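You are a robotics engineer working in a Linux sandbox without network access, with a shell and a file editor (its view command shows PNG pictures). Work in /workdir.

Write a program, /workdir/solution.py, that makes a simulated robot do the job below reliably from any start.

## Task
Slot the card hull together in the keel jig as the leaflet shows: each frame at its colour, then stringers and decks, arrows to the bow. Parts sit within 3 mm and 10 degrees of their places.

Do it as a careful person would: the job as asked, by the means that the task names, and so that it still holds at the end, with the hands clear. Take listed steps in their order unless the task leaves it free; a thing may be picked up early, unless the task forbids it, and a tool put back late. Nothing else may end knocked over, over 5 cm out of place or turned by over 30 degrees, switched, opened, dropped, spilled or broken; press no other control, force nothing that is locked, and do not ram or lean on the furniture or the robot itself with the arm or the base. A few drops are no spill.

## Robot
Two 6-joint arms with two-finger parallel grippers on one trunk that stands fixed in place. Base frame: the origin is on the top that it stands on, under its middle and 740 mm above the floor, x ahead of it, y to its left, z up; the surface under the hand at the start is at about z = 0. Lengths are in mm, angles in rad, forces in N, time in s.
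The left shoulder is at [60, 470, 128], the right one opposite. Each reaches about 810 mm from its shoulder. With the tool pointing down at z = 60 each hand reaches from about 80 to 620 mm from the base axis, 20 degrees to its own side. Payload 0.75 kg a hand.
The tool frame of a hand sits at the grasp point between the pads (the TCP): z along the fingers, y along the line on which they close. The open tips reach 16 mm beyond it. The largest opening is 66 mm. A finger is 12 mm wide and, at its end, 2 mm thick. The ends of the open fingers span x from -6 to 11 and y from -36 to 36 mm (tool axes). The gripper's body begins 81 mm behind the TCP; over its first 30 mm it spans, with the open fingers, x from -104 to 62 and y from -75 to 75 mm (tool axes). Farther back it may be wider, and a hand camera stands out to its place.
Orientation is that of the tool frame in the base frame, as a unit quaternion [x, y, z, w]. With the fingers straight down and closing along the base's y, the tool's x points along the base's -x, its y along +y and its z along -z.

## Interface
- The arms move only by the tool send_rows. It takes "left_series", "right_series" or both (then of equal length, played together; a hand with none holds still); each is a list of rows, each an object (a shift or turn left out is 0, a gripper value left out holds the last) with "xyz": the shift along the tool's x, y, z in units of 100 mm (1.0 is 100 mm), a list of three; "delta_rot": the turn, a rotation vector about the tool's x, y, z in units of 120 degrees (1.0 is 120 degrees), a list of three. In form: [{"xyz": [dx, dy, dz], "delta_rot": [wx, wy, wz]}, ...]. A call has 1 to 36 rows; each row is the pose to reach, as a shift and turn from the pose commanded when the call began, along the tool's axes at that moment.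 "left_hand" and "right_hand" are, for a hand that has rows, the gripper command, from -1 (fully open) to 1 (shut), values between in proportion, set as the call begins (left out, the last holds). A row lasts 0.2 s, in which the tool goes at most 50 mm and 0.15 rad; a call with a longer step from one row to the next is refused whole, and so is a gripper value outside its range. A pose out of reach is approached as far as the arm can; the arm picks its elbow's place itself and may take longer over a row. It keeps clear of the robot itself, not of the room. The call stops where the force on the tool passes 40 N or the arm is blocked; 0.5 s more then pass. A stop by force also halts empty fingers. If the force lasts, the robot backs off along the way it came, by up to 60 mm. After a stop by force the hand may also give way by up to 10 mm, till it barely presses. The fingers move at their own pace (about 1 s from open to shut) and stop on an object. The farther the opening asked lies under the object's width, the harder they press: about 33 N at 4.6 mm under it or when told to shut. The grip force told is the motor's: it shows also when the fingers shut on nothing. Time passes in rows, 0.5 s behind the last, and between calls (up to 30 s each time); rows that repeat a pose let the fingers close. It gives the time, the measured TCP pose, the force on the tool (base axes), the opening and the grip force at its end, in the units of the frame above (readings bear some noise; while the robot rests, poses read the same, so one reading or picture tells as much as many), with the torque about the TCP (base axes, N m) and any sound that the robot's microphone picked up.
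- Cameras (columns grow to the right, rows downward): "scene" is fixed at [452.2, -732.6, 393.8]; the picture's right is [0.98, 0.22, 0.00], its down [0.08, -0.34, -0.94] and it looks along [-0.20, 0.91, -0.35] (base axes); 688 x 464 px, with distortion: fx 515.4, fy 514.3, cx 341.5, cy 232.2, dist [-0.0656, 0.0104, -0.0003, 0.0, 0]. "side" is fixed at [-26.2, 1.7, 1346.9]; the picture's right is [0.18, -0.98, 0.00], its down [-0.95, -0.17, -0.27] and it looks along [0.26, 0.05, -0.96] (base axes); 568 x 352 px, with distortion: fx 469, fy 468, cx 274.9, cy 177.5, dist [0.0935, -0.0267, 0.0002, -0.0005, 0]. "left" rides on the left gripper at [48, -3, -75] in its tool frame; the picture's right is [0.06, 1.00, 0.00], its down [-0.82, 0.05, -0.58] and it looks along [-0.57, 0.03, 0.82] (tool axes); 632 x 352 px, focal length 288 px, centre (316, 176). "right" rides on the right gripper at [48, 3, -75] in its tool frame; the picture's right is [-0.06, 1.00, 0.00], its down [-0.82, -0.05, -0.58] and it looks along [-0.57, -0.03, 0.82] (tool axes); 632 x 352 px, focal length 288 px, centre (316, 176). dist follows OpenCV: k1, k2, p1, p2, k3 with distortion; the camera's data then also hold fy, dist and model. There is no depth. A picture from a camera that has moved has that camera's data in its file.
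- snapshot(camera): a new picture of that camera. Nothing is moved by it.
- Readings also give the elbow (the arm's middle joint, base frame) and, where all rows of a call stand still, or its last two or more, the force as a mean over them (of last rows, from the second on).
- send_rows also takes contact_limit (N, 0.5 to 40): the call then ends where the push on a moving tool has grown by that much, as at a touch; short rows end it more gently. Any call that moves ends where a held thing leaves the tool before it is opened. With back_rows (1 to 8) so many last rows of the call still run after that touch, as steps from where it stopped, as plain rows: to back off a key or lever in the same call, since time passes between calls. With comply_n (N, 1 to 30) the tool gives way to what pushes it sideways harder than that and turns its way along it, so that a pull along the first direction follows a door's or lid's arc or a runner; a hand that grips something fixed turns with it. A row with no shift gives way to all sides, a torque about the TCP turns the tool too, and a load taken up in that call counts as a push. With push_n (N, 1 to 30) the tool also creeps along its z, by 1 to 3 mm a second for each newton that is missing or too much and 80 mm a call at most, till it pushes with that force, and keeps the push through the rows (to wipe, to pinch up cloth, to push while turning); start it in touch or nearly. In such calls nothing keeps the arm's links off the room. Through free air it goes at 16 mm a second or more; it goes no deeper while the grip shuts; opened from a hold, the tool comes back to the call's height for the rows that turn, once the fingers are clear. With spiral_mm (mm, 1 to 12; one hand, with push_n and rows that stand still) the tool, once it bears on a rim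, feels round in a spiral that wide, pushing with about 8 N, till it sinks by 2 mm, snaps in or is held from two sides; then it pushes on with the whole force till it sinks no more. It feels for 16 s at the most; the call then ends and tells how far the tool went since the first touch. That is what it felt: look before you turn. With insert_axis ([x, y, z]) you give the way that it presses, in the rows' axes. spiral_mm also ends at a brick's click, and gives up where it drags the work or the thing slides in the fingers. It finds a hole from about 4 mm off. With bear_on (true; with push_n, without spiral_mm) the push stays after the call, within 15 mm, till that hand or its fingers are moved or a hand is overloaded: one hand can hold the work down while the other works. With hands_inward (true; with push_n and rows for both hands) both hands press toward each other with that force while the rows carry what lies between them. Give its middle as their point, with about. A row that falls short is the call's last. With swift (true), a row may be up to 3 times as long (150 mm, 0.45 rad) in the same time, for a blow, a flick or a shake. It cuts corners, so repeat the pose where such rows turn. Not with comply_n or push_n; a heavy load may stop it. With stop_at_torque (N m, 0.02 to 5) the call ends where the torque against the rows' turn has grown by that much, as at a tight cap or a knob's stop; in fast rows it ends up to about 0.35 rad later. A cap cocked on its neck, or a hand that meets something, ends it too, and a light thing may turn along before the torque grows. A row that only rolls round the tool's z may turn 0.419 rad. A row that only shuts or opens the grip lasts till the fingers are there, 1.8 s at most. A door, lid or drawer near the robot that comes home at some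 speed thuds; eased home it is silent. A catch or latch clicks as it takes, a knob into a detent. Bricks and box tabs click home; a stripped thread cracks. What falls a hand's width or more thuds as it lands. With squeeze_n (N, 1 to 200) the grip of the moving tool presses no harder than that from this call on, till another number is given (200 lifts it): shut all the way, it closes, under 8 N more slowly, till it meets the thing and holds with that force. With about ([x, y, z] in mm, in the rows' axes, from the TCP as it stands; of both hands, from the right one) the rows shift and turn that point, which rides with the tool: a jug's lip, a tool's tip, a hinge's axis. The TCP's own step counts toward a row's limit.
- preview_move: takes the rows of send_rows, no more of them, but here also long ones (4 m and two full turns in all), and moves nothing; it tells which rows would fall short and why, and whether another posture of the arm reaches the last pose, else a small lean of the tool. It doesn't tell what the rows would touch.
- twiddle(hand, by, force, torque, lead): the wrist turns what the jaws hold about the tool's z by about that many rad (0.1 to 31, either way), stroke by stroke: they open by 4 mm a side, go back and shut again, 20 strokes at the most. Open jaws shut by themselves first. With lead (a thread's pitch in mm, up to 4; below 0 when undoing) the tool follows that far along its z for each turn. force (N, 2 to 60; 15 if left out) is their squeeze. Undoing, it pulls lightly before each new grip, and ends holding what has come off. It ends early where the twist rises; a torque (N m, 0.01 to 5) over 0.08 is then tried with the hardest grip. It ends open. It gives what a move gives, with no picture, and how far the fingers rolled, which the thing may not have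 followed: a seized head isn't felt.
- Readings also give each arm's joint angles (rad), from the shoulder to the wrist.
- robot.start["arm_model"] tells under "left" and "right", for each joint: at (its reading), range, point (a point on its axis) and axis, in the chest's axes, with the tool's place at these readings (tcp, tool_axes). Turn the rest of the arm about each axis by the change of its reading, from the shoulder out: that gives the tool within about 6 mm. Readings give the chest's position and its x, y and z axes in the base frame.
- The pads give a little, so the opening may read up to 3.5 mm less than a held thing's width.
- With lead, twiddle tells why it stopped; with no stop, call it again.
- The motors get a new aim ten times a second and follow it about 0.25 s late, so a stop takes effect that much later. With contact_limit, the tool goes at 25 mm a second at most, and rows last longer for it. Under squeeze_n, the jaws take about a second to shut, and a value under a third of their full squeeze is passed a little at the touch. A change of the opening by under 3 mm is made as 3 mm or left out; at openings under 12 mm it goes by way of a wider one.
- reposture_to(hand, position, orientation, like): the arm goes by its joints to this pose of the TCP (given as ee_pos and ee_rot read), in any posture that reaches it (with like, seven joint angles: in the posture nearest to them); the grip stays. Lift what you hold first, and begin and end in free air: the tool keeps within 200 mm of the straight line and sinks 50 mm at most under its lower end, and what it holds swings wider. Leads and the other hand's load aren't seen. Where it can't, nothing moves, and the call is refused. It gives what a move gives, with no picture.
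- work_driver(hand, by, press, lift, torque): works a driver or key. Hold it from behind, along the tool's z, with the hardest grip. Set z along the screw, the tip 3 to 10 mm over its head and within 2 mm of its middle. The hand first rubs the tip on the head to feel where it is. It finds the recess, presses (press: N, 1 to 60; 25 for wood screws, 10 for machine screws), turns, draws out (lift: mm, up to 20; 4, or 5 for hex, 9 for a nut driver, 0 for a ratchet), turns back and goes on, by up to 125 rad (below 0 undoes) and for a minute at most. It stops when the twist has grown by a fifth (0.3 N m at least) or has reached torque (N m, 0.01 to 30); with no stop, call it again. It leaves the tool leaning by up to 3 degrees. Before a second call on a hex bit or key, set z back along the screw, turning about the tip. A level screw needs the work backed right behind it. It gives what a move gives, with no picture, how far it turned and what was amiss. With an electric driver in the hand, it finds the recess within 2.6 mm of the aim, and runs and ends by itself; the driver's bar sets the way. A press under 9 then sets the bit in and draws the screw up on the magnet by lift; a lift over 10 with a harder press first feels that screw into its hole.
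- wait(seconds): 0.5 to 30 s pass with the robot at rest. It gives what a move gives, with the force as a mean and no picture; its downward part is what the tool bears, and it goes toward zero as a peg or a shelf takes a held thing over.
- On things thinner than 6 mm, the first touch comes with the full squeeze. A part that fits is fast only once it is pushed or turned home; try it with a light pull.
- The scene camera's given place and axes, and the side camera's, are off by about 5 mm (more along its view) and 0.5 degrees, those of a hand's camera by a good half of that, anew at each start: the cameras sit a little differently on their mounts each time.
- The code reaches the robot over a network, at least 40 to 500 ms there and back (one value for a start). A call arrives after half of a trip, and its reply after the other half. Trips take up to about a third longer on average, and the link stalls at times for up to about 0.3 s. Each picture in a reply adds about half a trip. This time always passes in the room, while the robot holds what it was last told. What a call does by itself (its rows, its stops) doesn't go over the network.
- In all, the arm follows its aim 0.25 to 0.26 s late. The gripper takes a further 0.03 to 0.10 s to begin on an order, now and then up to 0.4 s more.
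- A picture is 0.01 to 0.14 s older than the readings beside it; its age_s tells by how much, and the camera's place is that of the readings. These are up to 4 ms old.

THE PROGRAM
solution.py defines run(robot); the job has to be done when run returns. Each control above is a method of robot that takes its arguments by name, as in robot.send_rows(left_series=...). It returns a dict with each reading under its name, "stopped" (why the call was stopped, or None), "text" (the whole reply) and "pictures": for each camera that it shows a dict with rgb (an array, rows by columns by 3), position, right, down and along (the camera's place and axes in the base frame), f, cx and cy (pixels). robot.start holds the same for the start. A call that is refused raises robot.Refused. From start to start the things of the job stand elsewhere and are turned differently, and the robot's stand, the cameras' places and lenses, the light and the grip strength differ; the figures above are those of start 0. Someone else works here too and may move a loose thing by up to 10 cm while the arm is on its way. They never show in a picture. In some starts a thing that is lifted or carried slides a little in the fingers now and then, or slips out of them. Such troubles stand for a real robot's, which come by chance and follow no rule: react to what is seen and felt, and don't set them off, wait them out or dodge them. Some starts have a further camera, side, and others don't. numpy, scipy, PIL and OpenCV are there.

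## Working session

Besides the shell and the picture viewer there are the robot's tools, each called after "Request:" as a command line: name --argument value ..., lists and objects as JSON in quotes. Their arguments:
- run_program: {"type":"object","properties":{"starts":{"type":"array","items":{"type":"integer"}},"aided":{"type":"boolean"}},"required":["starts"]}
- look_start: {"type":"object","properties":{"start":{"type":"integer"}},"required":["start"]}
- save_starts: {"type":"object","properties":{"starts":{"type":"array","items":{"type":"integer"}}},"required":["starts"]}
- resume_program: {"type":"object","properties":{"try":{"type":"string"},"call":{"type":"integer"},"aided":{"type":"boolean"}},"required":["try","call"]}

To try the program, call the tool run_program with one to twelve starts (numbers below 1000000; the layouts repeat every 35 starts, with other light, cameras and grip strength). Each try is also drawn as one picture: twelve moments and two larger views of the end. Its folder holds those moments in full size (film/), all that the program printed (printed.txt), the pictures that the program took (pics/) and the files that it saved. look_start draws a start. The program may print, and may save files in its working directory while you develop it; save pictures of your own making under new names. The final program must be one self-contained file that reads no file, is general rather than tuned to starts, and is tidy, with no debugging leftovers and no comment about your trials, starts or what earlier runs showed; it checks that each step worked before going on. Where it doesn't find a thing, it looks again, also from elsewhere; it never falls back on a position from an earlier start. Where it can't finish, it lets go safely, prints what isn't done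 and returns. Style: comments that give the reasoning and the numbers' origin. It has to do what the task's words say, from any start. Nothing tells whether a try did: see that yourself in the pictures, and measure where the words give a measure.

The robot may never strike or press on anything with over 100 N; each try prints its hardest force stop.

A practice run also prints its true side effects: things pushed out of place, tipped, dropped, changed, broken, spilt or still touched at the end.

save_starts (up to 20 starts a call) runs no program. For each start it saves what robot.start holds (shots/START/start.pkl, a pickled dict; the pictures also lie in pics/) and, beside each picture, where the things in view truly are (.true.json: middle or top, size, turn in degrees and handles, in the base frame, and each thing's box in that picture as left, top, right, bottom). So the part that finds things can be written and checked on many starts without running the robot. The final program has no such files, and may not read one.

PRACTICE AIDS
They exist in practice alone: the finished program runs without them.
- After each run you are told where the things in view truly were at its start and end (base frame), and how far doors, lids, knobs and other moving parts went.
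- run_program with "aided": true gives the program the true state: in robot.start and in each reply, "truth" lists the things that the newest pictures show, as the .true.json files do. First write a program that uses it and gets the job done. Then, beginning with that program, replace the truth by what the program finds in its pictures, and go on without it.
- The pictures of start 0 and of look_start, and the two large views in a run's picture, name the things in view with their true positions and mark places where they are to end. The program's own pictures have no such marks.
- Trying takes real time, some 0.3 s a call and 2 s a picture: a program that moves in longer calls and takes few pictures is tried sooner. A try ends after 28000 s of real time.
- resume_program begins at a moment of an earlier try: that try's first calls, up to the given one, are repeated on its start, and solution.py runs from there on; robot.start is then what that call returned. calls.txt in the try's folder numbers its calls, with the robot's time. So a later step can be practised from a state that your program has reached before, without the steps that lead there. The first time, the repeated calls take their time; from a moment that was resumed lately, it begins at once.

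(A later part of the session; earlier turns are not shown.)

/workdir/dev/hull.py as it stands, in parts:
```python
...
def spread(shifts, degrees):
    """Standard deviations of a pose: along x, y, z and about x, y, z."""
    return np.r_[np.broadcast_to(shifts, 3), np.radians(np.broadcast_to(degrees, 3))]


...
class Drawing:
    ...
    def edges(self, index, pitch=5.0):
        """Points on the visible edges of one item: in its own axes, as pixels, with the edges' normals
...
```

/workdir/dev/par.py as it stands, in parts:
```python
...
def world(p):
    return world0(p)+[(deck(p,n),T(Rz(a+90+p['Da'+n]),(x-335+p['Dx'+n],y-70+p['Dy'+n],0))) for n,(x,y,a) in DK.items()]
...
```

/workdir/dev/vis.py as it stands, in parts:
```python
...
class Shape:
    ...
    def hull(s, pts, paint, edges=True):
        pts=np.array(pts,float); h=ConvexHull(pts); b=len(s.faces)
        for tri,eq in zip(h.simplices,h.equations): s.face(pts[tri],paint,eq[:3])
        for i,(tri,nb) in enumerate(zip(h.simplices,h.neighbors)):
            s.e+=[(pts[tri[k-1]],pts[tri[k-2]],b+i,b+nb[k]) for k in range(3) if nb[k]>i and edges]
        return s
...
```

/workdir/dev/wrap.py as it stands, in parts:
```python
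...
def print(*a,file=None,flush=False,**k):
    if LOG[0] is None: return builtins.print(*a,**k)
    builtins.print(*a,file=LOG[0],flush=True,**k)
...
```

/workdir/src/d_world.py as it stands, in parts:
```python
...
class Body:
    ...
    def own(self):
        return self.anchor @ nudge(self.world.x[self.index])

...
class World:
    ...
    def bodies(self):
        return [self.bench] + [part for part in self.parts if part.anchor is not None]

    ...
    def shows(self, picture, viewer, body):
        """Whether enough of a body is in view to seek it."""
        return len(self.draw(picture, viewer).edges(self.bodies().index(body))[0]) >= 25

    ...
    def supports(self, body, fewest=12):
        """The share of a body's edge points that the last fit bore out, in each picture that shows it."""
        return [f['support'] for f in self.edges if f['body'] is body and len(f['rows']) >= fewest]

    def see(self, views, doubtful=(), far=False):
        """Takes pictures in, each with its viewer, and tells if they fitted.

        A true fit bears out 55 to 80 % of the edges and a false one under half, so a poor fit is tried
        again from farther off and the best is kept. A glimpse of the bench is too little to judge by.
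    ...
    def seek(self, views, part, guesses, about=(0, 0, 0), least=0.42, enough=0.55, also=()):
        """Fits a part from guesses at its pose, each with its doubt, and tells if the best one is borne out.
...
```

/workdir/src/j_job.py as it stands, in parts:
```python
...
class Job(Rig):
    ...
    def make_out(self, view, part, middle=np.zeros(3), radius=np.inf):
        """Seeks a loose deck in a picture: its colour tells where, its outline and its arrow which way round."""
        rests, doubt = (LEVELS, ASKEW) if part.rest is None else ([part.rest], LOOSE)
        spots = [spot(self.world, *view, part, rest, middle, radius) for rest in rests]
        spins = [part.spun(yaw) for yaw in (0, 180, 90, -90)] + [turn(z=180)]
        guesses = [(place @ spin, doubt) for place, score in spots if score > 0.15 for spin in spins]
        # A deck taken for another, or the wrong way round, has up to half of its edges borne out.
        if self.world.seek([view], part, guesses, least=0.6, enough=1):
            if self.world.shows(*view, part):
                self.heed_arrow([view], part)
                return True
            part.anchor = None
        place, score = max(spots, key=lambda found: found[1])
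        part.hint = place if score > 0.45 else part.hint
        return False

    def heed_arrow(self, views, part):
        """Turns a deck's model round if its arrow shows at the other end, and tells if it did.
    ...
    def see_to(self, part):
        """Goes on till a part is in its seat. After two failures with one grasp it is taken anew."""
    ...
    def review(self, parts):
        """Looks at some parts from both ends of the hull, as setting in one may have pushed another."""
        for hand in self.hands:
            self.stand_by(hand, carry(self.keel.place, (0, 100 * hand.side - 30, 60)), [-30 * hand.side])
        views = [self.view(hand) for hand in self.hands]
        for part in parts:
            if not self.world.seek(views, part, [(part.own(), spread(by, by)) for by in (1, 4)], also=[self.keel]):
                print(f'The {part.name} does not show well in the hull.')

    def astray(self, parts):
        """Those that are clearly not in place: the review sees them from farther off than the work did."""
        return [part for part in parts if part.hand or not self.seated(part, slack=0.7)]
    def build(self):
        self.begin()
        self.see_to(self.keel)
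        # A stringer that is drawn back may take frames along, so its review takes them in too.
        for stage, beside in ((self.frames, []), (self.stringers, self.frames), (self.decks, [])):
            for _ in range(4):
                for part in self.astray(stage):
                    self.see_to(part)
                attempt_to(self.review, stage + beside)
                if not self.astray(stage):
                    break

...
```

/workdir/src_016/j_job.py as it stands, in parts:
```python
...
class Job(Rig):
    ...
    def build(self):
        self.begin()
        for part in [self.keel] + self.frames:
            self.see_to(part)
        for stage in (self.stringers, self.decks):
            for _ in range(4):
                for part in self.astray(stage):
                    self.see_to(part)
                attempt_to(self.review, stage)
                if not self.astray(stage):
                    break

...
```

```bash
cd /workdir; cut -c1-220 runs/017_start22/log.txt | head -190
```

```text
REVIEW [c591] 
  1001.9 c592 l 21 to [-213.6  132.8  151.6] miss [-0.3  0.5 -0.3 -0.1  0.4  0.4] open 66.0 grip 0.0 F [  2. -13.   3.]
  1004.8 c593 r 11 to [-211.6 -183.4  152.9] miss [ 1.  -0.6 -3.7 -0.   0.5 -0.1] open 66.0 grip 0.0 F [  0. -12.  -3.]
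      see 244l 245r 0.66/418 0.70/470 0.3s (1.7 0.5) (1.6 0.2) | hull [-0.4 -0.2  0.   0.6] | red 0.51/22 by [ 0.6 -0.1  0.6 -0.3  0.1 -0. ] off [ 0.9 -0.   0.8  0.  -0.6  0.2]
      see 244l 245r 0.65/419 0.70/470 0.3s (1.7 0.5) (1.6 0.2) | hull [-0.4 -0.2  0.   0.6] | red 0.71/14 by [ 0.4 -0.2  1.3 -0.2 -0.4 -0.3] off [ 0.8 -0.1  1.5  0.1 -1.  -0.1]
      see 244l 245r 0.66/419 0.69/477 0.3s (0.3 0.1) (0.3 0.0) | hull [-0.5 -0.4  0.1  0.9] | orange 0.54/24 by [ 0.3 -0.1  0.3  0.   0.6 -0.3] off [ 0.3 -0.   0.5 -0.1  0.6 -0.4]
      see 244l 245r 0.67/418 0.69/477 0.3s (0.3 0.1) (0.3 0.0) | hull [-0.5 -0.4  0.1  0.9] | orange 0.48/19 by [ 2.8  6.2 -0.1  7.3 -2.1  0.9] off [ 2.8  6.3  0.1  7.2 -2.1  0.7]
      see 244l 245r 0.66/422 0.69/475 0.3s (0.2 0.0) (0.1 0.0) | hull [-0.5 -0.4  0.1  1.1] | yellow 0.64/16 by [-0.1 -0.2  0.1 -0.2  0.2 -0.1] off [ 0.1 -0.2  0.1 -1.4 -0.5 -1.1]
      see 244l 245r 0.66/422 0.70/477 0.3s (0.1 0.0) (0.1 0.0) | hull [-0.6 -0.5  0.1  1.2] | green 0.76/13 0.83/1 by [ 0.2 -0.1  0.1  0.1  0.1  0.1] off [ 0.5 -0.3  0.2 -0.2  1.  -0.1]
      see 244l 245r 0.66/420 0.70/476 0.3s (0.1 0.0) (0.1 0.0) | hull [-0.6 -0.5  0.1  1.3] | teal 0.86/6 0.84/6 by [ 0.2 -0.  -0.2  0.   0.2  0. ] off [ 0.3 -0.  -0.3  0.6  0.6  0.6]
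      see 244l 245r 0.66/420 0.70/476 0.3s (0.1 0.0) (0.1 0.0) | hull [-0.6 -0.5  0.1  1.3] | teal 0.86/5 0.85/7 by [-0.1 -0.1 -0.5 -0.1  0.9 -0.4] off [ 0.  -0.1 -0.5  0.4  1.3  0.2]
      SEEK FAILED teal frame
      see 244l 245r 0.66/420 0.69/476 0.3s (0.1 0.0) (0.1 0.0) | hull [-0.6 -0.5  0.1  1.3] | blue 0.87/1 0.81/10 by [-0.1  0.1 -0.   0.2  0.1  0.1] off [ 0.  -0.1 -0.2  0.7  0.3  0.4]
      see 244l 245r 0.66/420 0.70/476 0.3s (0.1 0.0) (0.1 0.0) | hull [-0.6 -0.5  0.1  1.3] | blue 0.86/1 0.82/10 by [-0.1  0.6 -0.4  0.8  0.5  0.3] off [ 0.   0.4 -0.6  1.3  0.7  0.6]
      SEEK FAILED blue frame
      see 244l 245r 0.66/420 0.70/476 0.3s (0.1 0.0) (0.1 0.0) | hull [-0.6 -0.5  0.1  1.3] | purple 0.74/49 by [-0.4 -0.  -0.1 -0.   0.6  0.2] off [-0.6 -0.2 -0.5  0.4  1.6 -0.2]
      see 244l 245r 0.66/423 0.70/479 0.3s (0.1 0.0) (0.1 0.0) | hull [-0.6 -0.5  0.2  1.3] | pink 0.78/46 by [-0.   0.1 -0.   0.2  0.6  0.2] off [ 0.  -0.2 -0.2  0.   1.2 -0.2]
      see 244l 245r 0.65/424 0.70/480 0.3s (0.1 0.0) (0.0 0.0) | hull [-0.6 -0.6  0.2  1.4] | black 0.75/52 by [-0.1 -0.  -0.2 -0.1  0.4  0.1] off [ 0.4  0.1 -0.3 -0.   0.4  0. ]
FIT_IN [c595] red frame
PICK [c595] left red frame  grasp [-13.   0.  40.] z [0.34, 0.0, -0.94]
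  1012.7 c596 l  6 to [-134.4  148.6  125.9] miss [-0.9 -0.6  0.8 -0.3  0.1 -0.1] open 66.0 grip 0.0 F [-5. 11. -4.]
      see 246l 0.66/345 0.1s (0.9 0.2)
  1014.8 c598 l  4 to [-132.8  148.5   98.3] miss [-1.   0.6 -0.1  0.2 -0.1 -0. ] open 21.6 grip 0.1 F [-2. -1.  7.]
      see 247l 0.64/222 0.1s (0.5 0.0)
   !! send_rows stopped in row 5 (left hand): the force on the tool passed its limit at 47 N (the readings are from after the stop); the commanded pose is now the measured one
TROUBLE the left arm stopped: stopped in row 5 (left hand): the force on the tool passed its limit at 47 N (the readings are from after the stop); the commanded pose is now the measured one
  1017.2 c600 l  5 to [-132.8  148.5   73.3] miss [-0.6 -0.  13.6 -0.6 -0.7 -0.1] open 21.3 grip 0.1 F [-4.  6.  2.]
RECOVER [c600] red frame
  1020.2 c602 l  5 to [-133.5  148.5  135.9] miss [-1.2  0.9  0.3 -0.3  0.1  0.1] open 21.6 grip 0.1 F [  0.  -2. -10.]
REVIEW [c602] 
  1022.0 c603 l  5 to [-212.7  132.1  151.8] miss [ 0.7  1.1  0.6 -0.1  0.   0.4] open 66.0 grip 0.1 F [  1. -13.   3.]
  1023.0 c604 r  1 to [-210.6 -184.1  153. ] miss [-0.5 -1.6 -1.3  0.1  0.1 -0.2] open 66.0 grip 0.0 F [-1. 13. -1.]
      see 248l 249r 0.64/435 0.70/489 0.3s (1.0 0.3) (1.1 0.2) | hull [-0.6 -0.6  0.1  1.4] | red 0.72/16 by [ 0.   0.   0.1  0.4 -0.1  0.1] off [ 1.5 -1.4  1.3  1.6 -2.  -6.5]
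      see 248l 249r 0.62/440 0.71/498 0.3s (0.1 0.0) (0.2 0.1) | hull [-0.6 -0.6  0.1  1.3] | orange 0.64/29 by [-0.2  0.3 -0.3  0.3 -0.6  0.2] off [-0.8  0.5  0.8  0.6  0.5 -0.1]
      see 248l 249r 0.63/440 0.71/496 0.3s (0.0 0.0) (0.1 0.0) | hull [-0.6 -0.6  0.1  1.2] | yellow 0.71/15 by [-0.4 -0.  -0.3  0.3 -0.3  0. ] off [-0.3 -0.2 -0.5  0.4  0.7 -0.5]
      see 248l 249r 0.63/442 0.71/494 0.3s (0.0 0.0) (0.0 0.0) | hull [-0.5 -0.6  0.1  1.2] | green 0.70/11 0.81/5 by [-0.2  0.4  0.1  0.3 -0.7  0.2] off [ 1.1  0.   0.1  0.4 -0.7  0.3]
      see 248l 249r 0.63/442 0.71/494 0.3s (0.0 0.0) (0.0 0.0) | hull [-0.5 -0.6  0.1  1.2] | green 0.76/13 0.82/4 by [-0.2  1.1  1.1  1.1 -1.6  0.2] off [ 1.   0.7  1.   1.2 -1.7  0.3]
      see 248l 249r 0.63/442 0.71/493 0.3s (0.0 0.0) (0.0 0.0) | hull [-0.5 -0.6  0.1  1.1] | teal 0.84/7 0.83/6 by [ 0.  -0.  -0.2 -0.  -0.2 -0. ] off [ 0.1 -0.  -0.2  0.3  0.1  0.4]
      see 248l 249r 0.63/442 0.71/493 0.3s (0.0 0.0) (0.0 0.0) | hull [-0.5 -0.6  0.1  1.1] | teal 0.84/7 0.84/8 by [ 0.5 -0.  -0.1 -0.7 -1.1 -0. ] off [ 0.6 -0.  -0.2 -0.3 -0.9  0.4]
      SEEK FAILED teal frame
      see 248l 249r 0.63/442 0.71/493 0.3s (0.0 0.0) (0.0 0.0) | hull [-0.5 -0.6  0.1  1.1] | blue 0.87/3 0.80/12 by [-0.   0.1 -0.1 -0.  -0.1 -0. ] off [ 0.  -0.  -0.3  0.5 -0.1  0.3]
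      see 248l 249r 0.63/442 0.71/496 0.3s (0.0 0.0) (0.0 0.0) | hull [-0.5 -0.6  0.   1.1] | purple 0.75/50 by [ 0.4 -0.   0.2  0.  -1.1 -0.1] off [-0.4 -0.4  0.1  0.4  0.1  0.2]
      see 248l 249r 0.63/439 0.71/499 0.3s (0.0 0.0) (0.0 0.0) | hull [-0.5 -0.6  0.   1.1] | pink 0.73/47 by [ 0.1 -0.1  0.1 -0.  -0.7  0. ] off [-0.4 -0.5  0.4  0.  -0.1  0.2]
      see 248l 249r 0.63/439 0.71/499 0.3s (0.0 0.0) (0.0 0.0) | hull [-0.5 -0.6  0.   1. ] | black 0.73/55 by [ 0.1 -0.   0.  -0.  -0.2 -0. ] off [ 0.7  0.  -0.3  0.1 -0.7 -0.1]
REVIEW [c606] 
  1029.0 c607 l  1 to [-213.   132.1  151.7] miss [-0.2  0.5 -1.  -0.1  0.1 -0.1] open 66.0 grip 0.0 F [ 0. -1.  6.]
  1030.0 c608 r  1 to [-210.8 -184.1  152.9] miss [ 0.1 -1.  -0.9  0.3  0.2 -0.3] open 66.0 grip 0.0 F [  0. -12.  -3.]
      see 250l 251r 0.64/423 0.71/492 0.3s (0.3 0.0) (0.3 0.0) | hull [-0.5 -0.6  0.   1. ] | far 0.84/38 by [-0.   0.2  0.1 -0.1 -0.2 -0. ] off [-0.   0.9 -0.3 -0.2 -1.8  0.1]
      see 250l 251r 0.65/421 0.71/496 0.3s (0.1 0.0) (0.0 0.0) | hull [-0.4 -0.6 -0.   1. ] | near 0.86/9 0.83/60 by [-0.1 -0.  -0.5  0.1 -0.2  0.2] off [-0.3  1.  -0.3  0.1 -0.2  0.3]
      see 250l 251r 0.65/422 0.71/495 0.3s (0.0 0.0) (0.0 0.0) | hull [-0.4 -0.6 -0.   0.9] | red 0.66/18 by [-0.  -0.   0.   0.2 -0.1 -0.1] off [ 1.1 -1.7  1.6  2.1 -2.  -7.8]
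      see 250l 251r 0.65/423 0.71/496 0.3s (0.0 0.0) (0.0 0.0) | hull [-0.4 -0.6 -0.   0.9] | orange 0.62/22 by [ 0.3 -0.1  0.3 -0.  -0.   0.3] off [-0.3  0.4  1.3  0.5  0.4  0.5]
      see 250l 251r 0.65/424 0.71/495 0.3s (0.0 0.0) (0.0 0.0) | hull [-0.4 -0.6 -0.   0.9] | yellow 0.66/17 0.00/1 by [ 0.  -0.   0.1  0.2  0.1  0. ] off [-1.   0.  -0.1  1.3  1.4 -1.1]
      see 250l 251r 0.65/424 0.71/495 0.3s (0.0 0.0) (0.0 0.0) | hull [-0.4 -0.6 -0.   0.9] | green 0.69/15 0.84/5 by [-0.3  0.1  0.3  0.2  0.2  0.1] off [ 1.4  0.1  1.1 -0.3 -2.5  0.3]
      see 250l 251r 0.65/423 0.71/496 0.3s (0.0 0.0) (0.0 0.0) | hull [-0.4 -0.6 -0.   0.8] | teal 0.87/4 0.80/9 by [-0.1  0.1  0.  -0.  -0.1  0. ] off [-0.   0.2  0.   0.2  0.   0.5]
      see 250l 251r 0.65/424 0.71/496 0.3s (0.0 0.0) (0.0 0.0) | hull [-0.4 -0.6 -0.   0.8] | teal 0.87/4 0.77/8 by [ 0.3 -0.7 -0.5 -0.8 -0.2 -0.8] off [ 0.3 -0.7 -0.5 -0.6 -0.1 -0.4]
      SEEK FAILED teal frame
      see 250l 251r 0.65/423 0.71/497 0.3s (0.0 0.0) (0.0 0.0) | hull [-0.4 -0.6 -0.   0.8] | blue 0.80/12 by [-0.  0. -0.  0.  0.  0.] off [-0.1  0.1 -0.3  0.6  0.   0.4]
      see 250l 251r 0.65/423 0.71/497 0.3s (0.0 0.0) (0.0 0.0) | hull [-0.4 -0.6 -0.   0.8] | purple 0.76/50 by [ 0.  -0.   0.1  0.  -0.1 -0. ] off [-0.2 -0.2 -0.1  0.5  0.1 -0. ]
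      see 250l 251r 0.65/423 0.71/497 0.3s (0.0 0.0) (0.0 0.0) | hull [-0.4 -0.6 -0.   0.8] | pink 0.77/47 by [ 0.  0.  0.  0. -0. -0.] off [-0.1 -0.4  0.3  0.  -0.1  0.1]
      see 250l 251r 0.65/423 0.71/497 0.3s (0.0 0.0) (0.0 0.0) | hull [-0.4 -0.6 -0.   0.8] | black 0.73/54 by [ 0.  0. -0. -0.  0.  0.] off [ 0.9  0.1 -0.5  0.  -0.4 -0.1]
FIT_IN [c610] stern deck
LOCATE [c610] stern deck
INSPECT [c610] stern deck
  1038.2 c611 r  8 to [-152.1 -128.6  249.7] miss [-0.1 -1.7 -0.9  0.4  0.1  0.4] open 66.0 grip 0.0 F [ -9. -18. -10.]
      see 252r 0.70/754 0.1s (0.6 0.1)
      spot stern deck 0.00 [ -34.1 -255.6    0. ] -151
      spot stern deck 0.20 [-16.   67.4  22. ] 77
      spot stern deck 0.45 [-101.5   19.5   78. ] -33
      see 252r 0.72/616 0.1s (0.0 0.0) | stern 0.32/78 by [  2.4 -15.4   9.6  -3.7   8.9   6.1] at [-0.4 66.2 31.6] 82.9
      see 252r 0.72/642 0.1s (0.0 0.0) | stern 0.49/61 by [  1.2   9.4  11.3   3.5 -11.5   4.6] at [-26.6  68.7  33.3] -98.6
      see 252r 0.72/605 0.1s (0.0 0.0) | stern 0.44/59 by [-14.7 -10.5   8.2  -6.5  11.5  -0.8] at [-6.8 86.3 30.2] 166.0
      see 252r 0.72/628 0.1s (0.0 0.0) | stern 0.42/55 by [  0.1   2.6  11.  -12.7 -10.7   1.5] at [-27.4  62.5  33. ] -11.7
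      see 252r 0.71/687 0.1s (0.0 0.0) | stern 0.33/44 by [ -1.7  -0.4  -3.5 -19.1 -20.7  -2.8] at [-16.1  69.1  18.5] -106.0
      see 252r 0.72/713 0.1s (0.1 0.0) | stern 0.80/74 by [-1.  -1.1  2.8  1.6 16.6 -3.2] at [-103.    19.1   80.8] -36.2
      see 252r 0.72/682 0.1s (0.1 0.0) | stern 0.36/82 by [ -1.5  17.7   4.9 -11.7  -7.6  -6.7] at [-99.   20.6  82.9] 140.3
      see 252r 0.72/682 0.1s (0.1 0.0) | stern 0.34/79 by [ 3.7  2.9 -1.8 12.3  1.6 -0.1] at [-88.1  27.2  76.2] 56.9
      see 252r 0.72/715 0.1s (0.1 0.0) | stern 0.32/83 by [10.3 -0.6 -7.2  6.4 12.5 -8.3] at [-110.6   25.1   70.8] -131.4
      see 252r 0.72/707 0.1s (0.0 0.0) | stern 0.38/81 by [ -3.3   6.2   8.7   1.  -13.5  -5.3] at [-102.1   12.5   86.7] 141.7
      ->  at [-103.    19.1   80.8] -36.2
      arrow [[0.91, -0.04]]
  1043.6 c613 r 11 to [-119.9 -365.2  214.4] miss [-0.1  0.2 -2.3  0.1  0.3  0.1] open 66.0 grip 0.0 F [9. 7. 5.]
  1046.5 c614 l  9 to [-172.9   21.3  299. ] miss [-0.2  0.6 -0.6 -0.1 -0.3  0.2] open 66.0 grip 0.1 F [ -8.  17. -13.]
      see 253l 0.65/703 0.1s (0.7 0.1)
      spot stern deck -0.04 [-204.1  -23.7    0. ] 173
      spot stern deck 0.13 [ 0.3 24.2 22. ] 97
      spot stern deck 0.47 [-106.1   20.4   78. ] -38
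      see 253l 0.67/681 0.1s (0.1 0.0) | stern 0.81/88 by [ 3.   0.7  3.7  0.7 17.1  2.5] at [-103.3   19.1   81.7] -36.0
      see 253l 0.66/647 0.1s (0.1 0.0) | stern 0.37/69 by [-3.1 -2.8 -3.3 -8.8 -6.  -2.4] at [-89.4  36.3  74.7] 139.1
      see 253l 0.66/645 0.1s (0.1 0.0) | stern 0.37/96 by [ 1.3 -4.3  6.3  7.5  7.   4.2] at [-87.9  20.4  84.3] 55.7
      see 253l 0.67/678 0.1s (0.1 0.0) | stern 0.35/88 by [ -3.1   1.8   3.9 -11.   -4.5  -4.1] at [-104.3   35.8   81.9] -132.7
      see 253l 0.67/678 0.1s (0.1 0.0) | stern 0.38/87 by [ 0.5 -2.5 -2.  -3.5  2.6 -5.7] at [-104.9   22.7   76. ] 135.8
      ->  at [-103.3   19.1   81.7] -36.0
      arrow [[0.76, -0.0]]
  1049.8 c616 l  4 to [-145.2   21.2  219.8] miss [-0.9  0.3  0.4  0.5 -0.2  0.1] open 66.0 grip 0.1 F [ 0. -2.  7.]
      see 254l 0.67/789 0.1s (0.4 0.0)
      spot stern deck -0.07 [ 0.8 60.   0. ] 95
      spot stern deck 0.18 [-12.1  34.7  22. ] -174
      spot stern deck 0.44 [-106.4   21.7   78. ] -81
      see 254l 0.69/627 0.1s (0.1 0.0) | stern 0.36/64 by [  2.6  -4.4   0.6  -8.4 -10.   -3.7] at [-15.1  38.8  22.6] -178.0
      see 254l 0.68/667 0.1s (0.1 0.0) | stern 0.40/49 by [-2.5 11.6 -1.9 -4.1  9.5 -5.1] at [-13.7  26.1  20.1] 0.5
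      see 254l 0.67/686 0.1s (0.1 0.0) | stern 0.30/49 by [-6.7 -7.1  0.2 -2.2  4.7 -3. ] at [-28.8  29.8  22.2] -87.3
      see 254l 0.68/741 0.1s (0.1 0.0) | stern 0.16/27 by [-11.8   5.   -2.3  -5.5  -8.1   1.5] at [-5.  13.5 19.7] 97.1
      see 254l 0.69/622 0.1s (0.1 0.0) | stern 0.38/56 by [-3.4  5.4  2.  -1.4 10.5 -3.7] at [-16.   39.7  24. ] 2.0
      see 254l 0.69/714 0.1s (0.1 0.0) | stern 0.24/122 by [-1.1 -1.3  4.  -3.4 -9.7 -0.3] at [-107.8   22.6   82. ] -81.8
      see 254l 0.70/692 0.1s (0.1 0.0) | stern 0.22/131 by [-0.4  2.7 -0.4 10.4  1.2  1.8] at [-89.2  23.9  77.6] 100.3
      see 254l 0.68/745 0.1s (0.1 0.0) | stern 0.21/131 by [ 0.2 -1.1 -7.6  5.6 15.3 -1.4] at [-94.6  12.3  70.4] 7.1
      see 254l 0.69/707 0.1s (0.0 0.0) | stern 0.18/131 by [-1.6  2.  -2.1  1.  -6.  -4.4] at [-96.1  31.4  75.9] -175.9
      see 254l 0.68/747 0.1s (0.1 0.0) | stern 0.23/140 by [  2.5   4.9   0.6   3.8  -5.8 -12.4] at [-111.6   23.5   78.6] 86.1
      SEEK FAILED stern deck
  1054.9 c618 l 10 to [-122.9  230.2  215.3] miss [-0.4 -0.4 -0.8  0.2  0.2  0. ] open 66.0 grip 0.1 F [ 9. -9.  6.]
  1057.8 c619 r 11 to [-269.1 -188.5  257.4] miss [ 0.8 -2.  -1.5  0.2 -0.   0.3] open 66.0 grip 0.1 F [ -3. -13.  -8.]
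      see 255r 0.69/625 0.1s (1.1 0.4)
      spot stern deck 0.14 [-451.3   76.9    0. ] 0
      spot stern deck 0.20 [13.5 67.3 22. ] 97
      spot stern deck 0.46 [-103.7   23.2   78. ] -42
      see 255r 0.71/551 0.1s (0.1 0.0) | stern 0.38/37 by [ 2.8  5.1 -2.   3.  -1.5 -4.8] at [ 8.1 69.5 20. ] 92.4
      see 255r 0.69/578 0.1s (0.1 0.0) | stern 0.42/40 by [-0.9 -1.1 -2.   3.2 -2.2  0.8] at [-7.6 65.6 20. ] -82.1
      see 255r 0.71/573 0.1s (0.1 0.0) | stern 0.30/49 by [ -5.6   5.    1.6   8.6 -14.3   4.6] at [ 8.5 71.7 23.6] -168.3
      see 255r 0.70/548 0.1s (0.1 0.0) | stern 0.42/55 by [ 6.1 -6.5  5.2  5.9  6.5  1.5] at [11.7 50.4 27.2] 8.6
      see 255r 0.72/541 0.1s (0.1 0.0) | stern 0.48/43 by [ 1.3  1.3  1.6  2.1  4.3 -7.3] at [14.9 66.2 23.6] -90.1
      see 255r 0.73/585 0.1s (0.1 0.0) | stern 0.76/70 by [ 3.2 -4.4  4.5 -0.  16.2  5.7] at [-104.3   17.8   82.5] -36.7
      see 255r 0.73/587 0.1s (0.1 0.0) | stern 0.44/51 by [-2.9 12.5 -4.5 -0.1 -8.6 -2.1] at [-96.5  26.7  73.5] 135.5
      see 255r 0.73/569 0.1s (0.1 0.0) | stern 0.40/51 by [ -3.4   1.6  -4.    8.3 -10.2  -0.7] at [-93.1  22.4  74. ] 46.8
      see 255r 0.73/578 0.1s (0.1 0.0) | stern 0.33/70 by [ 6.6  1.3 -1.  -4.7 14.6 -1.3] at [-107.9   31.6   77. ] -133.7
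      see 255r 0.73/586 0.1s (0.1 0.0) | stern 0.49/73 by [ -2.5   1.1   2.1   0.7 -10.2  -3. ] at [-102.6   20.7   80.1] 134.5
      ->  at [-104.3   17.8   82.5] -36.7
      arrow [[None, -0.04]]
INSPECT [c620] stern deck
  1062.8 c621 l  9 to [-132.5   49.   220.6] miss [-0.1  0.2  0.5  0.   0.1  0.1] open 66.0 grip 0.0 F [-8. 15. -8.]
      see 256l 0.68/727 0.1s (1.1 0.2)
      spot stern deck -0.00 [-237.5  -51.9    0. ] -36
      spot stern deck 0.13 [-16.4  -2.2  22. ] -5
      spot stern deck 0.46 [-105.2   19.5   78. ] -31
      see 256l 0.69/684 0.1s (0.0 0.0) | stern 0.81/138 by [ 1.8  0.6  3.   1.7 16.7 -5.4] at [-103.3   19.1   81. ] -36.0
      see 256l 0.69/649 0.1s (0.0 0.0) | stern 0.37/130 by [ -2.7  -0.3   4.5  -0.5 -17.2  -5.6] at [-92.5  35.7  82.5] 143.8
      see 256l 0.69/639 0.1s (0.1 0.0) | stern 0.38/132 by [-1.5 -1.   8.4 15.  -3.8 -0.5] at [-91.4  21.2  86.4] 58.9
      see 256l 0.69/683 0.1s (0.1 0.0) | stern 0.30/132 by [ -3.4   3.5   1.4 -11.5  -3.7 -10.9] at [-104.    34.3   79.4] -131.5
      see 256l 0.69/685 0.1s (0.0 0.0) | stern 0.40/135 by [ -2.4  -2.2   2.9  10.4 -15.9   0.1] at [-102.    20.3   80.9] 149.6
      ->  at [-103.3   19.1   81. ] -36.0
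      arrow [[0.85, -0.01]]
  1068.1 c623 r 11 to [-113.9 -310.4  181.6] miss [-0.8  0.1 -3.2 -0.3  0.1  0.4] open 66.0 grip 0.0 F [1. 1. 4.]
PICK [c623] left stern deck  grasp [ 0.  10.   8.5] z [0.0, -0.34, -0.94]
  1072.3 c624 l 16 to [-90.6  24.6 144.6] miss [ 1.1 -0.5  0.2  0.1 -0.2  0.2] open 66.0 grip 0.1 F [-14.  13.  -6.]
      see 257l 0.70/379 0.1s (0.7 0.2) | stern 0.81/147 by [ 0.2  0.6  0.4 -0.2  0.  -0.1] at [-102.7   19.4   81.3] -36.1
      arrow [[None, -0.03]]
  1074.3 c626 l  3 to [-89.9  24.9 129.9] miss [ 0.8  0.6 -2.   0.  -0.  -0.1] open 42.0 grip 0.1 F [ 3. -3.  6.]
      see 258l 0.74/351 0.1s (0.3 0.1) | stern 0.80/151 by [ 0.  -0.1 -0.2 -0.   0.  -0. ] at [-102.8   19.3   81.1] -36.1
      arrow [[None, -0.03]]
  1076.6 c628 l  4 to [-90.   24.9 104.7] miss [ 0.5  0.6  0.  -0.   0.   0.2] open 42.0 grip 0.0 F [ 2. -3.  6.]
      see 259l 0.69/299 0.1s (0.0 0.0)
  1079.1 c630 l  6 to [-90.   26.4 104.2] miss [ 0.4 -0.7 -0.4 -0.  -0.2 -0. ] open 23.2 grip 12.0 F [-3.  1. -0.]
  1081.1 c631 l  5 to [-89.6  25.7 128.8] miss [ 0.5 -0.2 -2.3 -0.2 -0.  -0.3] open 23.2 grip 12.0 F [ 1. -1. -9.]
  1082.5 c632 l  3 to [-89.1  25.5 145.3] miss [ 0.1  0.  -1.3  0.2  0.  -0. ] open 23.2 grip 12.3 F [ 0. -0. -9.]
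  1085.1 c633 l  9 to [-117.5 -141.   133.8] miss [ 0.7  0.5  1.9 -0.3 -0.  -0. ] open 23.2 grip 11.8 F [-8. 21. -3.]
  1086.1 c634 r  1 to [-113.9 -310.4  181.6] miss [-0.2 -0.1 -0.5  0.4  0.1  0.8] open 66.0 grip 0.0 F [ 1.  3. -9.]
      see 260r 261l 0.72/595 0.70/115 0.3s (1.0 0.2) (1.0 0.4) | hull [-0.4 -0.6  0.   0.5] | stern 0.80/83 0.70/211 by [ 0.2 -0.1  0.6 -0.1 -0.2  0.1] off [ 0.8 -0.5 45.8 -0.4 -0.1  0.4]
      ->  off [ 0.8 -0.5 45.8 -0.4 -0.1  0.4]
SET_IN [c636] left stern deck
  1089.7 c637 l  7 to [-117.9 -140.9  102.2] miss [-0.9  0.7  0.2 -0.1  0.2 -0.2] open 23.2 grip 11.5 F [ 1. -4.  7.]
      see 262r 263l 0.72/583 0.72/227 0.2s (0.2 0.0) (0.4 0.1) | hull [-0.4 -0.6  0.   0.5] | stern 0.80/84 0.76/210 by [ 0.  -0.  -0.1  0.1  0.   0.1] off [-1.7  1.6 12.7 -0.   0.4 -0.1]
      ->  off [-1.7  1.6 12.7 -0.   0.4 -0.1]
  1092.2 c640 l  2 to [-117.9 -140.8  102.3] miss [-0.   1.3 -1.1  0.3  0.  -0.2] open 23.2 grip 11.5 F [-4. 11.  1.]
  1094.0 c641 l  4 to [-117.9 -140.8   90.3] miss [ 0.7 -0.5  6.9 -0.3 -0.2  0. ] open 23.2 grip 11.7 F [ 5. -7. 14.]
      see 264r 265l 0.71/587 0.72/240 0.3s (0.2 0.0) (0.1 0.0) | hull [-0.3 -0.7  0.   1.3] | stern 0.79/83 0.77/207 by [ 0.   0.   0.   0.2  0.  -0. ] off [-0.4  0.1  7.7 -0.1 -0.8  0.1]
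      ->  off [-0.4  0.1  7.7 -0.1 -0.8  0.1]
  1096.7 c644 l  2 to [-116.6 -140.9  102.2] miss [-0.3 -0.7 -0.9  0.1  0.2 -0.1] open 23.2 grip 11.7 F [-9. 19. -5.]
      see 266r 267l 0.72/580 0.71/223 0.2s (0.1 0.0) (0.2 0.0) | hull [-0.4 -0.6  0.   0.5] | stern 0.81/84 0.76/209 by [ 0.   0.1 -0.1  0.2 -0.   0. ] off [-0.1 -0.1 11.9  0.2  1.   0. ]
      ->  off [-0.1 -0.1 11.9  0.2  1.   0. ]
  1099.8 c647 l  4 to [-117.6 -140.8   90.3] miss [ 0.6 -0.2  1.3  0.1  0.  -0.2] open 23.2 grip 11.7 F [  7. -12.   4.]
  1101.2 c648 l  3 to [-117.6 -140.8   87.3] miss [ 0.4 -0.6  2.2 -0.1 -0.1 -0.1] open 23.2 grip 11.9 F [  8. -17.   6.]
      see 268r 269l 0.71/591 0.75/242 0.3s (0.0 0.0) (0.1 0.0) | hull [-0.3 -0.7  0.   0.5] | stern 0.82/77 0.77/196 by [-0.   0.   0.   0.1 -0.  -0.1] off [-0.3 -0.2 -0.1 -0.2  0.1 -0.1]
      ->  off [-0.3 -0.2 -0.1 -0.2  0.1 -0.1]
LET_GO [c650] left stern deck keel
  1104.4 c651 l  6 to [-118. -141.   89.] miss [-0.1 -0.5  0.4  0.1  0.1 -0. ] open 36.1 grip 0.0 F [ 1. -2. -2.]
  1106.1 c652 l  3 to [-118.1 -141.4  104.5] miss [ 0.5 -0.3  1.3  0.1 -0.   0.1] open 36.1 grip 0.0 F [ 3. -4. -7.]
  1107.7 c653 l  4 to [-117.6 -141.7  135.9] miss [-0.3  0.1  0.7 -0.1  0.1 -0.3] open 36.1 grip 0.1 F [ 0. -1. -9.]
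      see 270r 271l 0.71/594 0.73/212 0.2s (0.1 0.0) (0.2 0.1) | hull [-0.3 -0.7  0.   0.2] | stern 0.84/82 0.80/113 by [-0.  -0.1  0.   0.2 -0.4 -0.1] off [-0.3 -0.3 -0.1 -0.  -0.3 -0.2]
      arrow [[None, -0.13], [None, -0.13]]
REVIEW [c655] 
  1112.6 c656 l 14 to [-213.6  132.   151.7] miss [ 0.5  0.2  0.6 -0.3  0.3 -0. ] open 66.0 grip 0.0 F [  5. -13.   1.]
  1115.8 c657 r 11 to [-211.6 -184.2  152.9] miss [ 0.5  1.3  0.6  0.7 -0.1 -0.2] open 66.0 grip 0.2 F [ -0. -11.  -4.]
      see 272l 273r 0.69/409 0.69/451 0.3s (0.3 0.3) (1.0 0.4) | hull [-0.4 -0.6 -0.   0.1] | bow 0.78/137 by [-1.1 -0.1  0.8 -0.6 -0.3 -0.7] off [-0.7  0.   1.  -0.7 -0.7 -0.9]
      see 272l 273r 0.69/413 0.69/451 0.3s (0.0 0.0) (0.0 0.0) | hull [-0.4 -0.6 -0.   0. ] | fore 0.82/105 0.86/8 by [ 0.4 -0.2 -0.3 -0.2 -0.1 -0.2] off [ 0.3  0.3 -0.1 -0.1 -0.4 -0.3]
      see 272l 273r 0.69/414 0.69/452 0.3s (0.0 0.0) (0.0 0.0) | hull [-0.4 -0.6 -0.   0. ] | middle 0.85/15 0.81/66 by [ 0.6  0.8 -0.4  0.3 -0.1  0.4] off [ 0.9  0.6 -0.6  0.5 -0.2  0.4]
      see 272l 273r 0.69/413 0.69/455 0.3s (0.0 0.0) (0.0 0.0) | hull [-0.4 -0.6 -0.1  0. ] | stern 0.80/137 by [-0.   0.   0.   0.2  0.   0.2] off [-0.2 -0.2 -0.1  0.2 -0.2 -0. ]
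FINISH [c659]
  1120.7 c660 l  7 to [-122.9  230.1  215.3] miss [-0.9 -1.7  0.   0.1 -0.2 -0.2] open 66.0 grip 0.1 F [-8.  7. -8.]
  1123.5 c661 r 10 to [-119.8 -365.2  214.4] miss [-0.2  0.8 -0.9  0.5  0.3  0.1] open 66.0 grip 0.0 F [-8. -6. -8.]
END keel [266.1  71.7  44.8] off [-0.4 -0.6 -0.1  0.   0.  -0. ]
END red frame [266.7 214.   43.3] off [ 0.7 -1.7  1.8  2.2 -1.8 -8.2]
```

```bash
cd /workdir; python3 - <<'E'
def sub(f,a,b,n=1):
    p='src/'+f; s=open(p).read(); assert s.count(a)==n,(f,a,s.count(a)); open(p,'w').write(s.replace(a,b))
sub('d_world.py','''        """The share of a body's edge points that the last fit bore out, in each picture that shows it."""
        return [f['support'] for f in self.edges if f['body'] is body and len(f['rows']) >= fewest]
''','''        """The share of a body's edge points that the last fit bore out, in each picture that shows it.

        Under 22 points in all tell nothing: so few find some edges anywhere.
        """
        found = [f for f in self.edges if f['body'] is body and len(f['rows']) >= fewest]
        return [f['support'] for f in found] if sum(len(f['rows']) for f in found) >= 22 else []
''')
sub('d_world.py',"edges(self.bodies().index(body))[0]) >= 25","edges(self.bodies().index(body))[0]) >= 30")
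sub('j_job.py','''        guesses = [(place @ spin, doubt) for place, score in spots if score > 0.15 for spin in spins]
''','''        guesses = [(part.hint, doubt)] * (part.hint is not None)
        guesses += [(place @ spin, doubt) for place, score in spots if score > 0.15 for spin in spins]
''')
sub('j_job.py','''            if self.world.shows(*view, part):
                self.heed_arrow([view], part)
                return True
            part.anchor = None
''','''            self.heed_arrow([view], part)
            return True
''')
sub('j_job.py','''        for part in parts:
            if not self.world.seek(views, part, [(part.own(), spread(by, by)) for by in (1, 4)], also=[self.keel]):
                print(f'The {part.name} does not show well in the hull.')
''','''        for part in parts:
            guesses = [(part.own(), spread(by, by)) for by in (1, 4)]
            if any(self.world.shows(*view, part) for view in views):
                if not self.world.seek(views, part, guesses, enough=0.5, also=[self.keel]):
                    print(f'The {part.name} does not show well in the hull.')
''')
sub('j_job.py','''        self.see_to(self.keel)
        # A stringer that is drawn back may take frames along, so its review takes them in too.
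        for stage, beside in ((self.frames, []), (self.stringers, self.frames), (self.decks, [])):
''','''        for part in [self.keel] + self.frames:
            self.see_to(part)
        # A stringer that is drawn back may take frames along, so its review takes them in too.
        for stage, beside in ((self.stringers, self.frames), (self.decks, [])):
''')
E
./mkdev.sh
```

```text
(no output)
```

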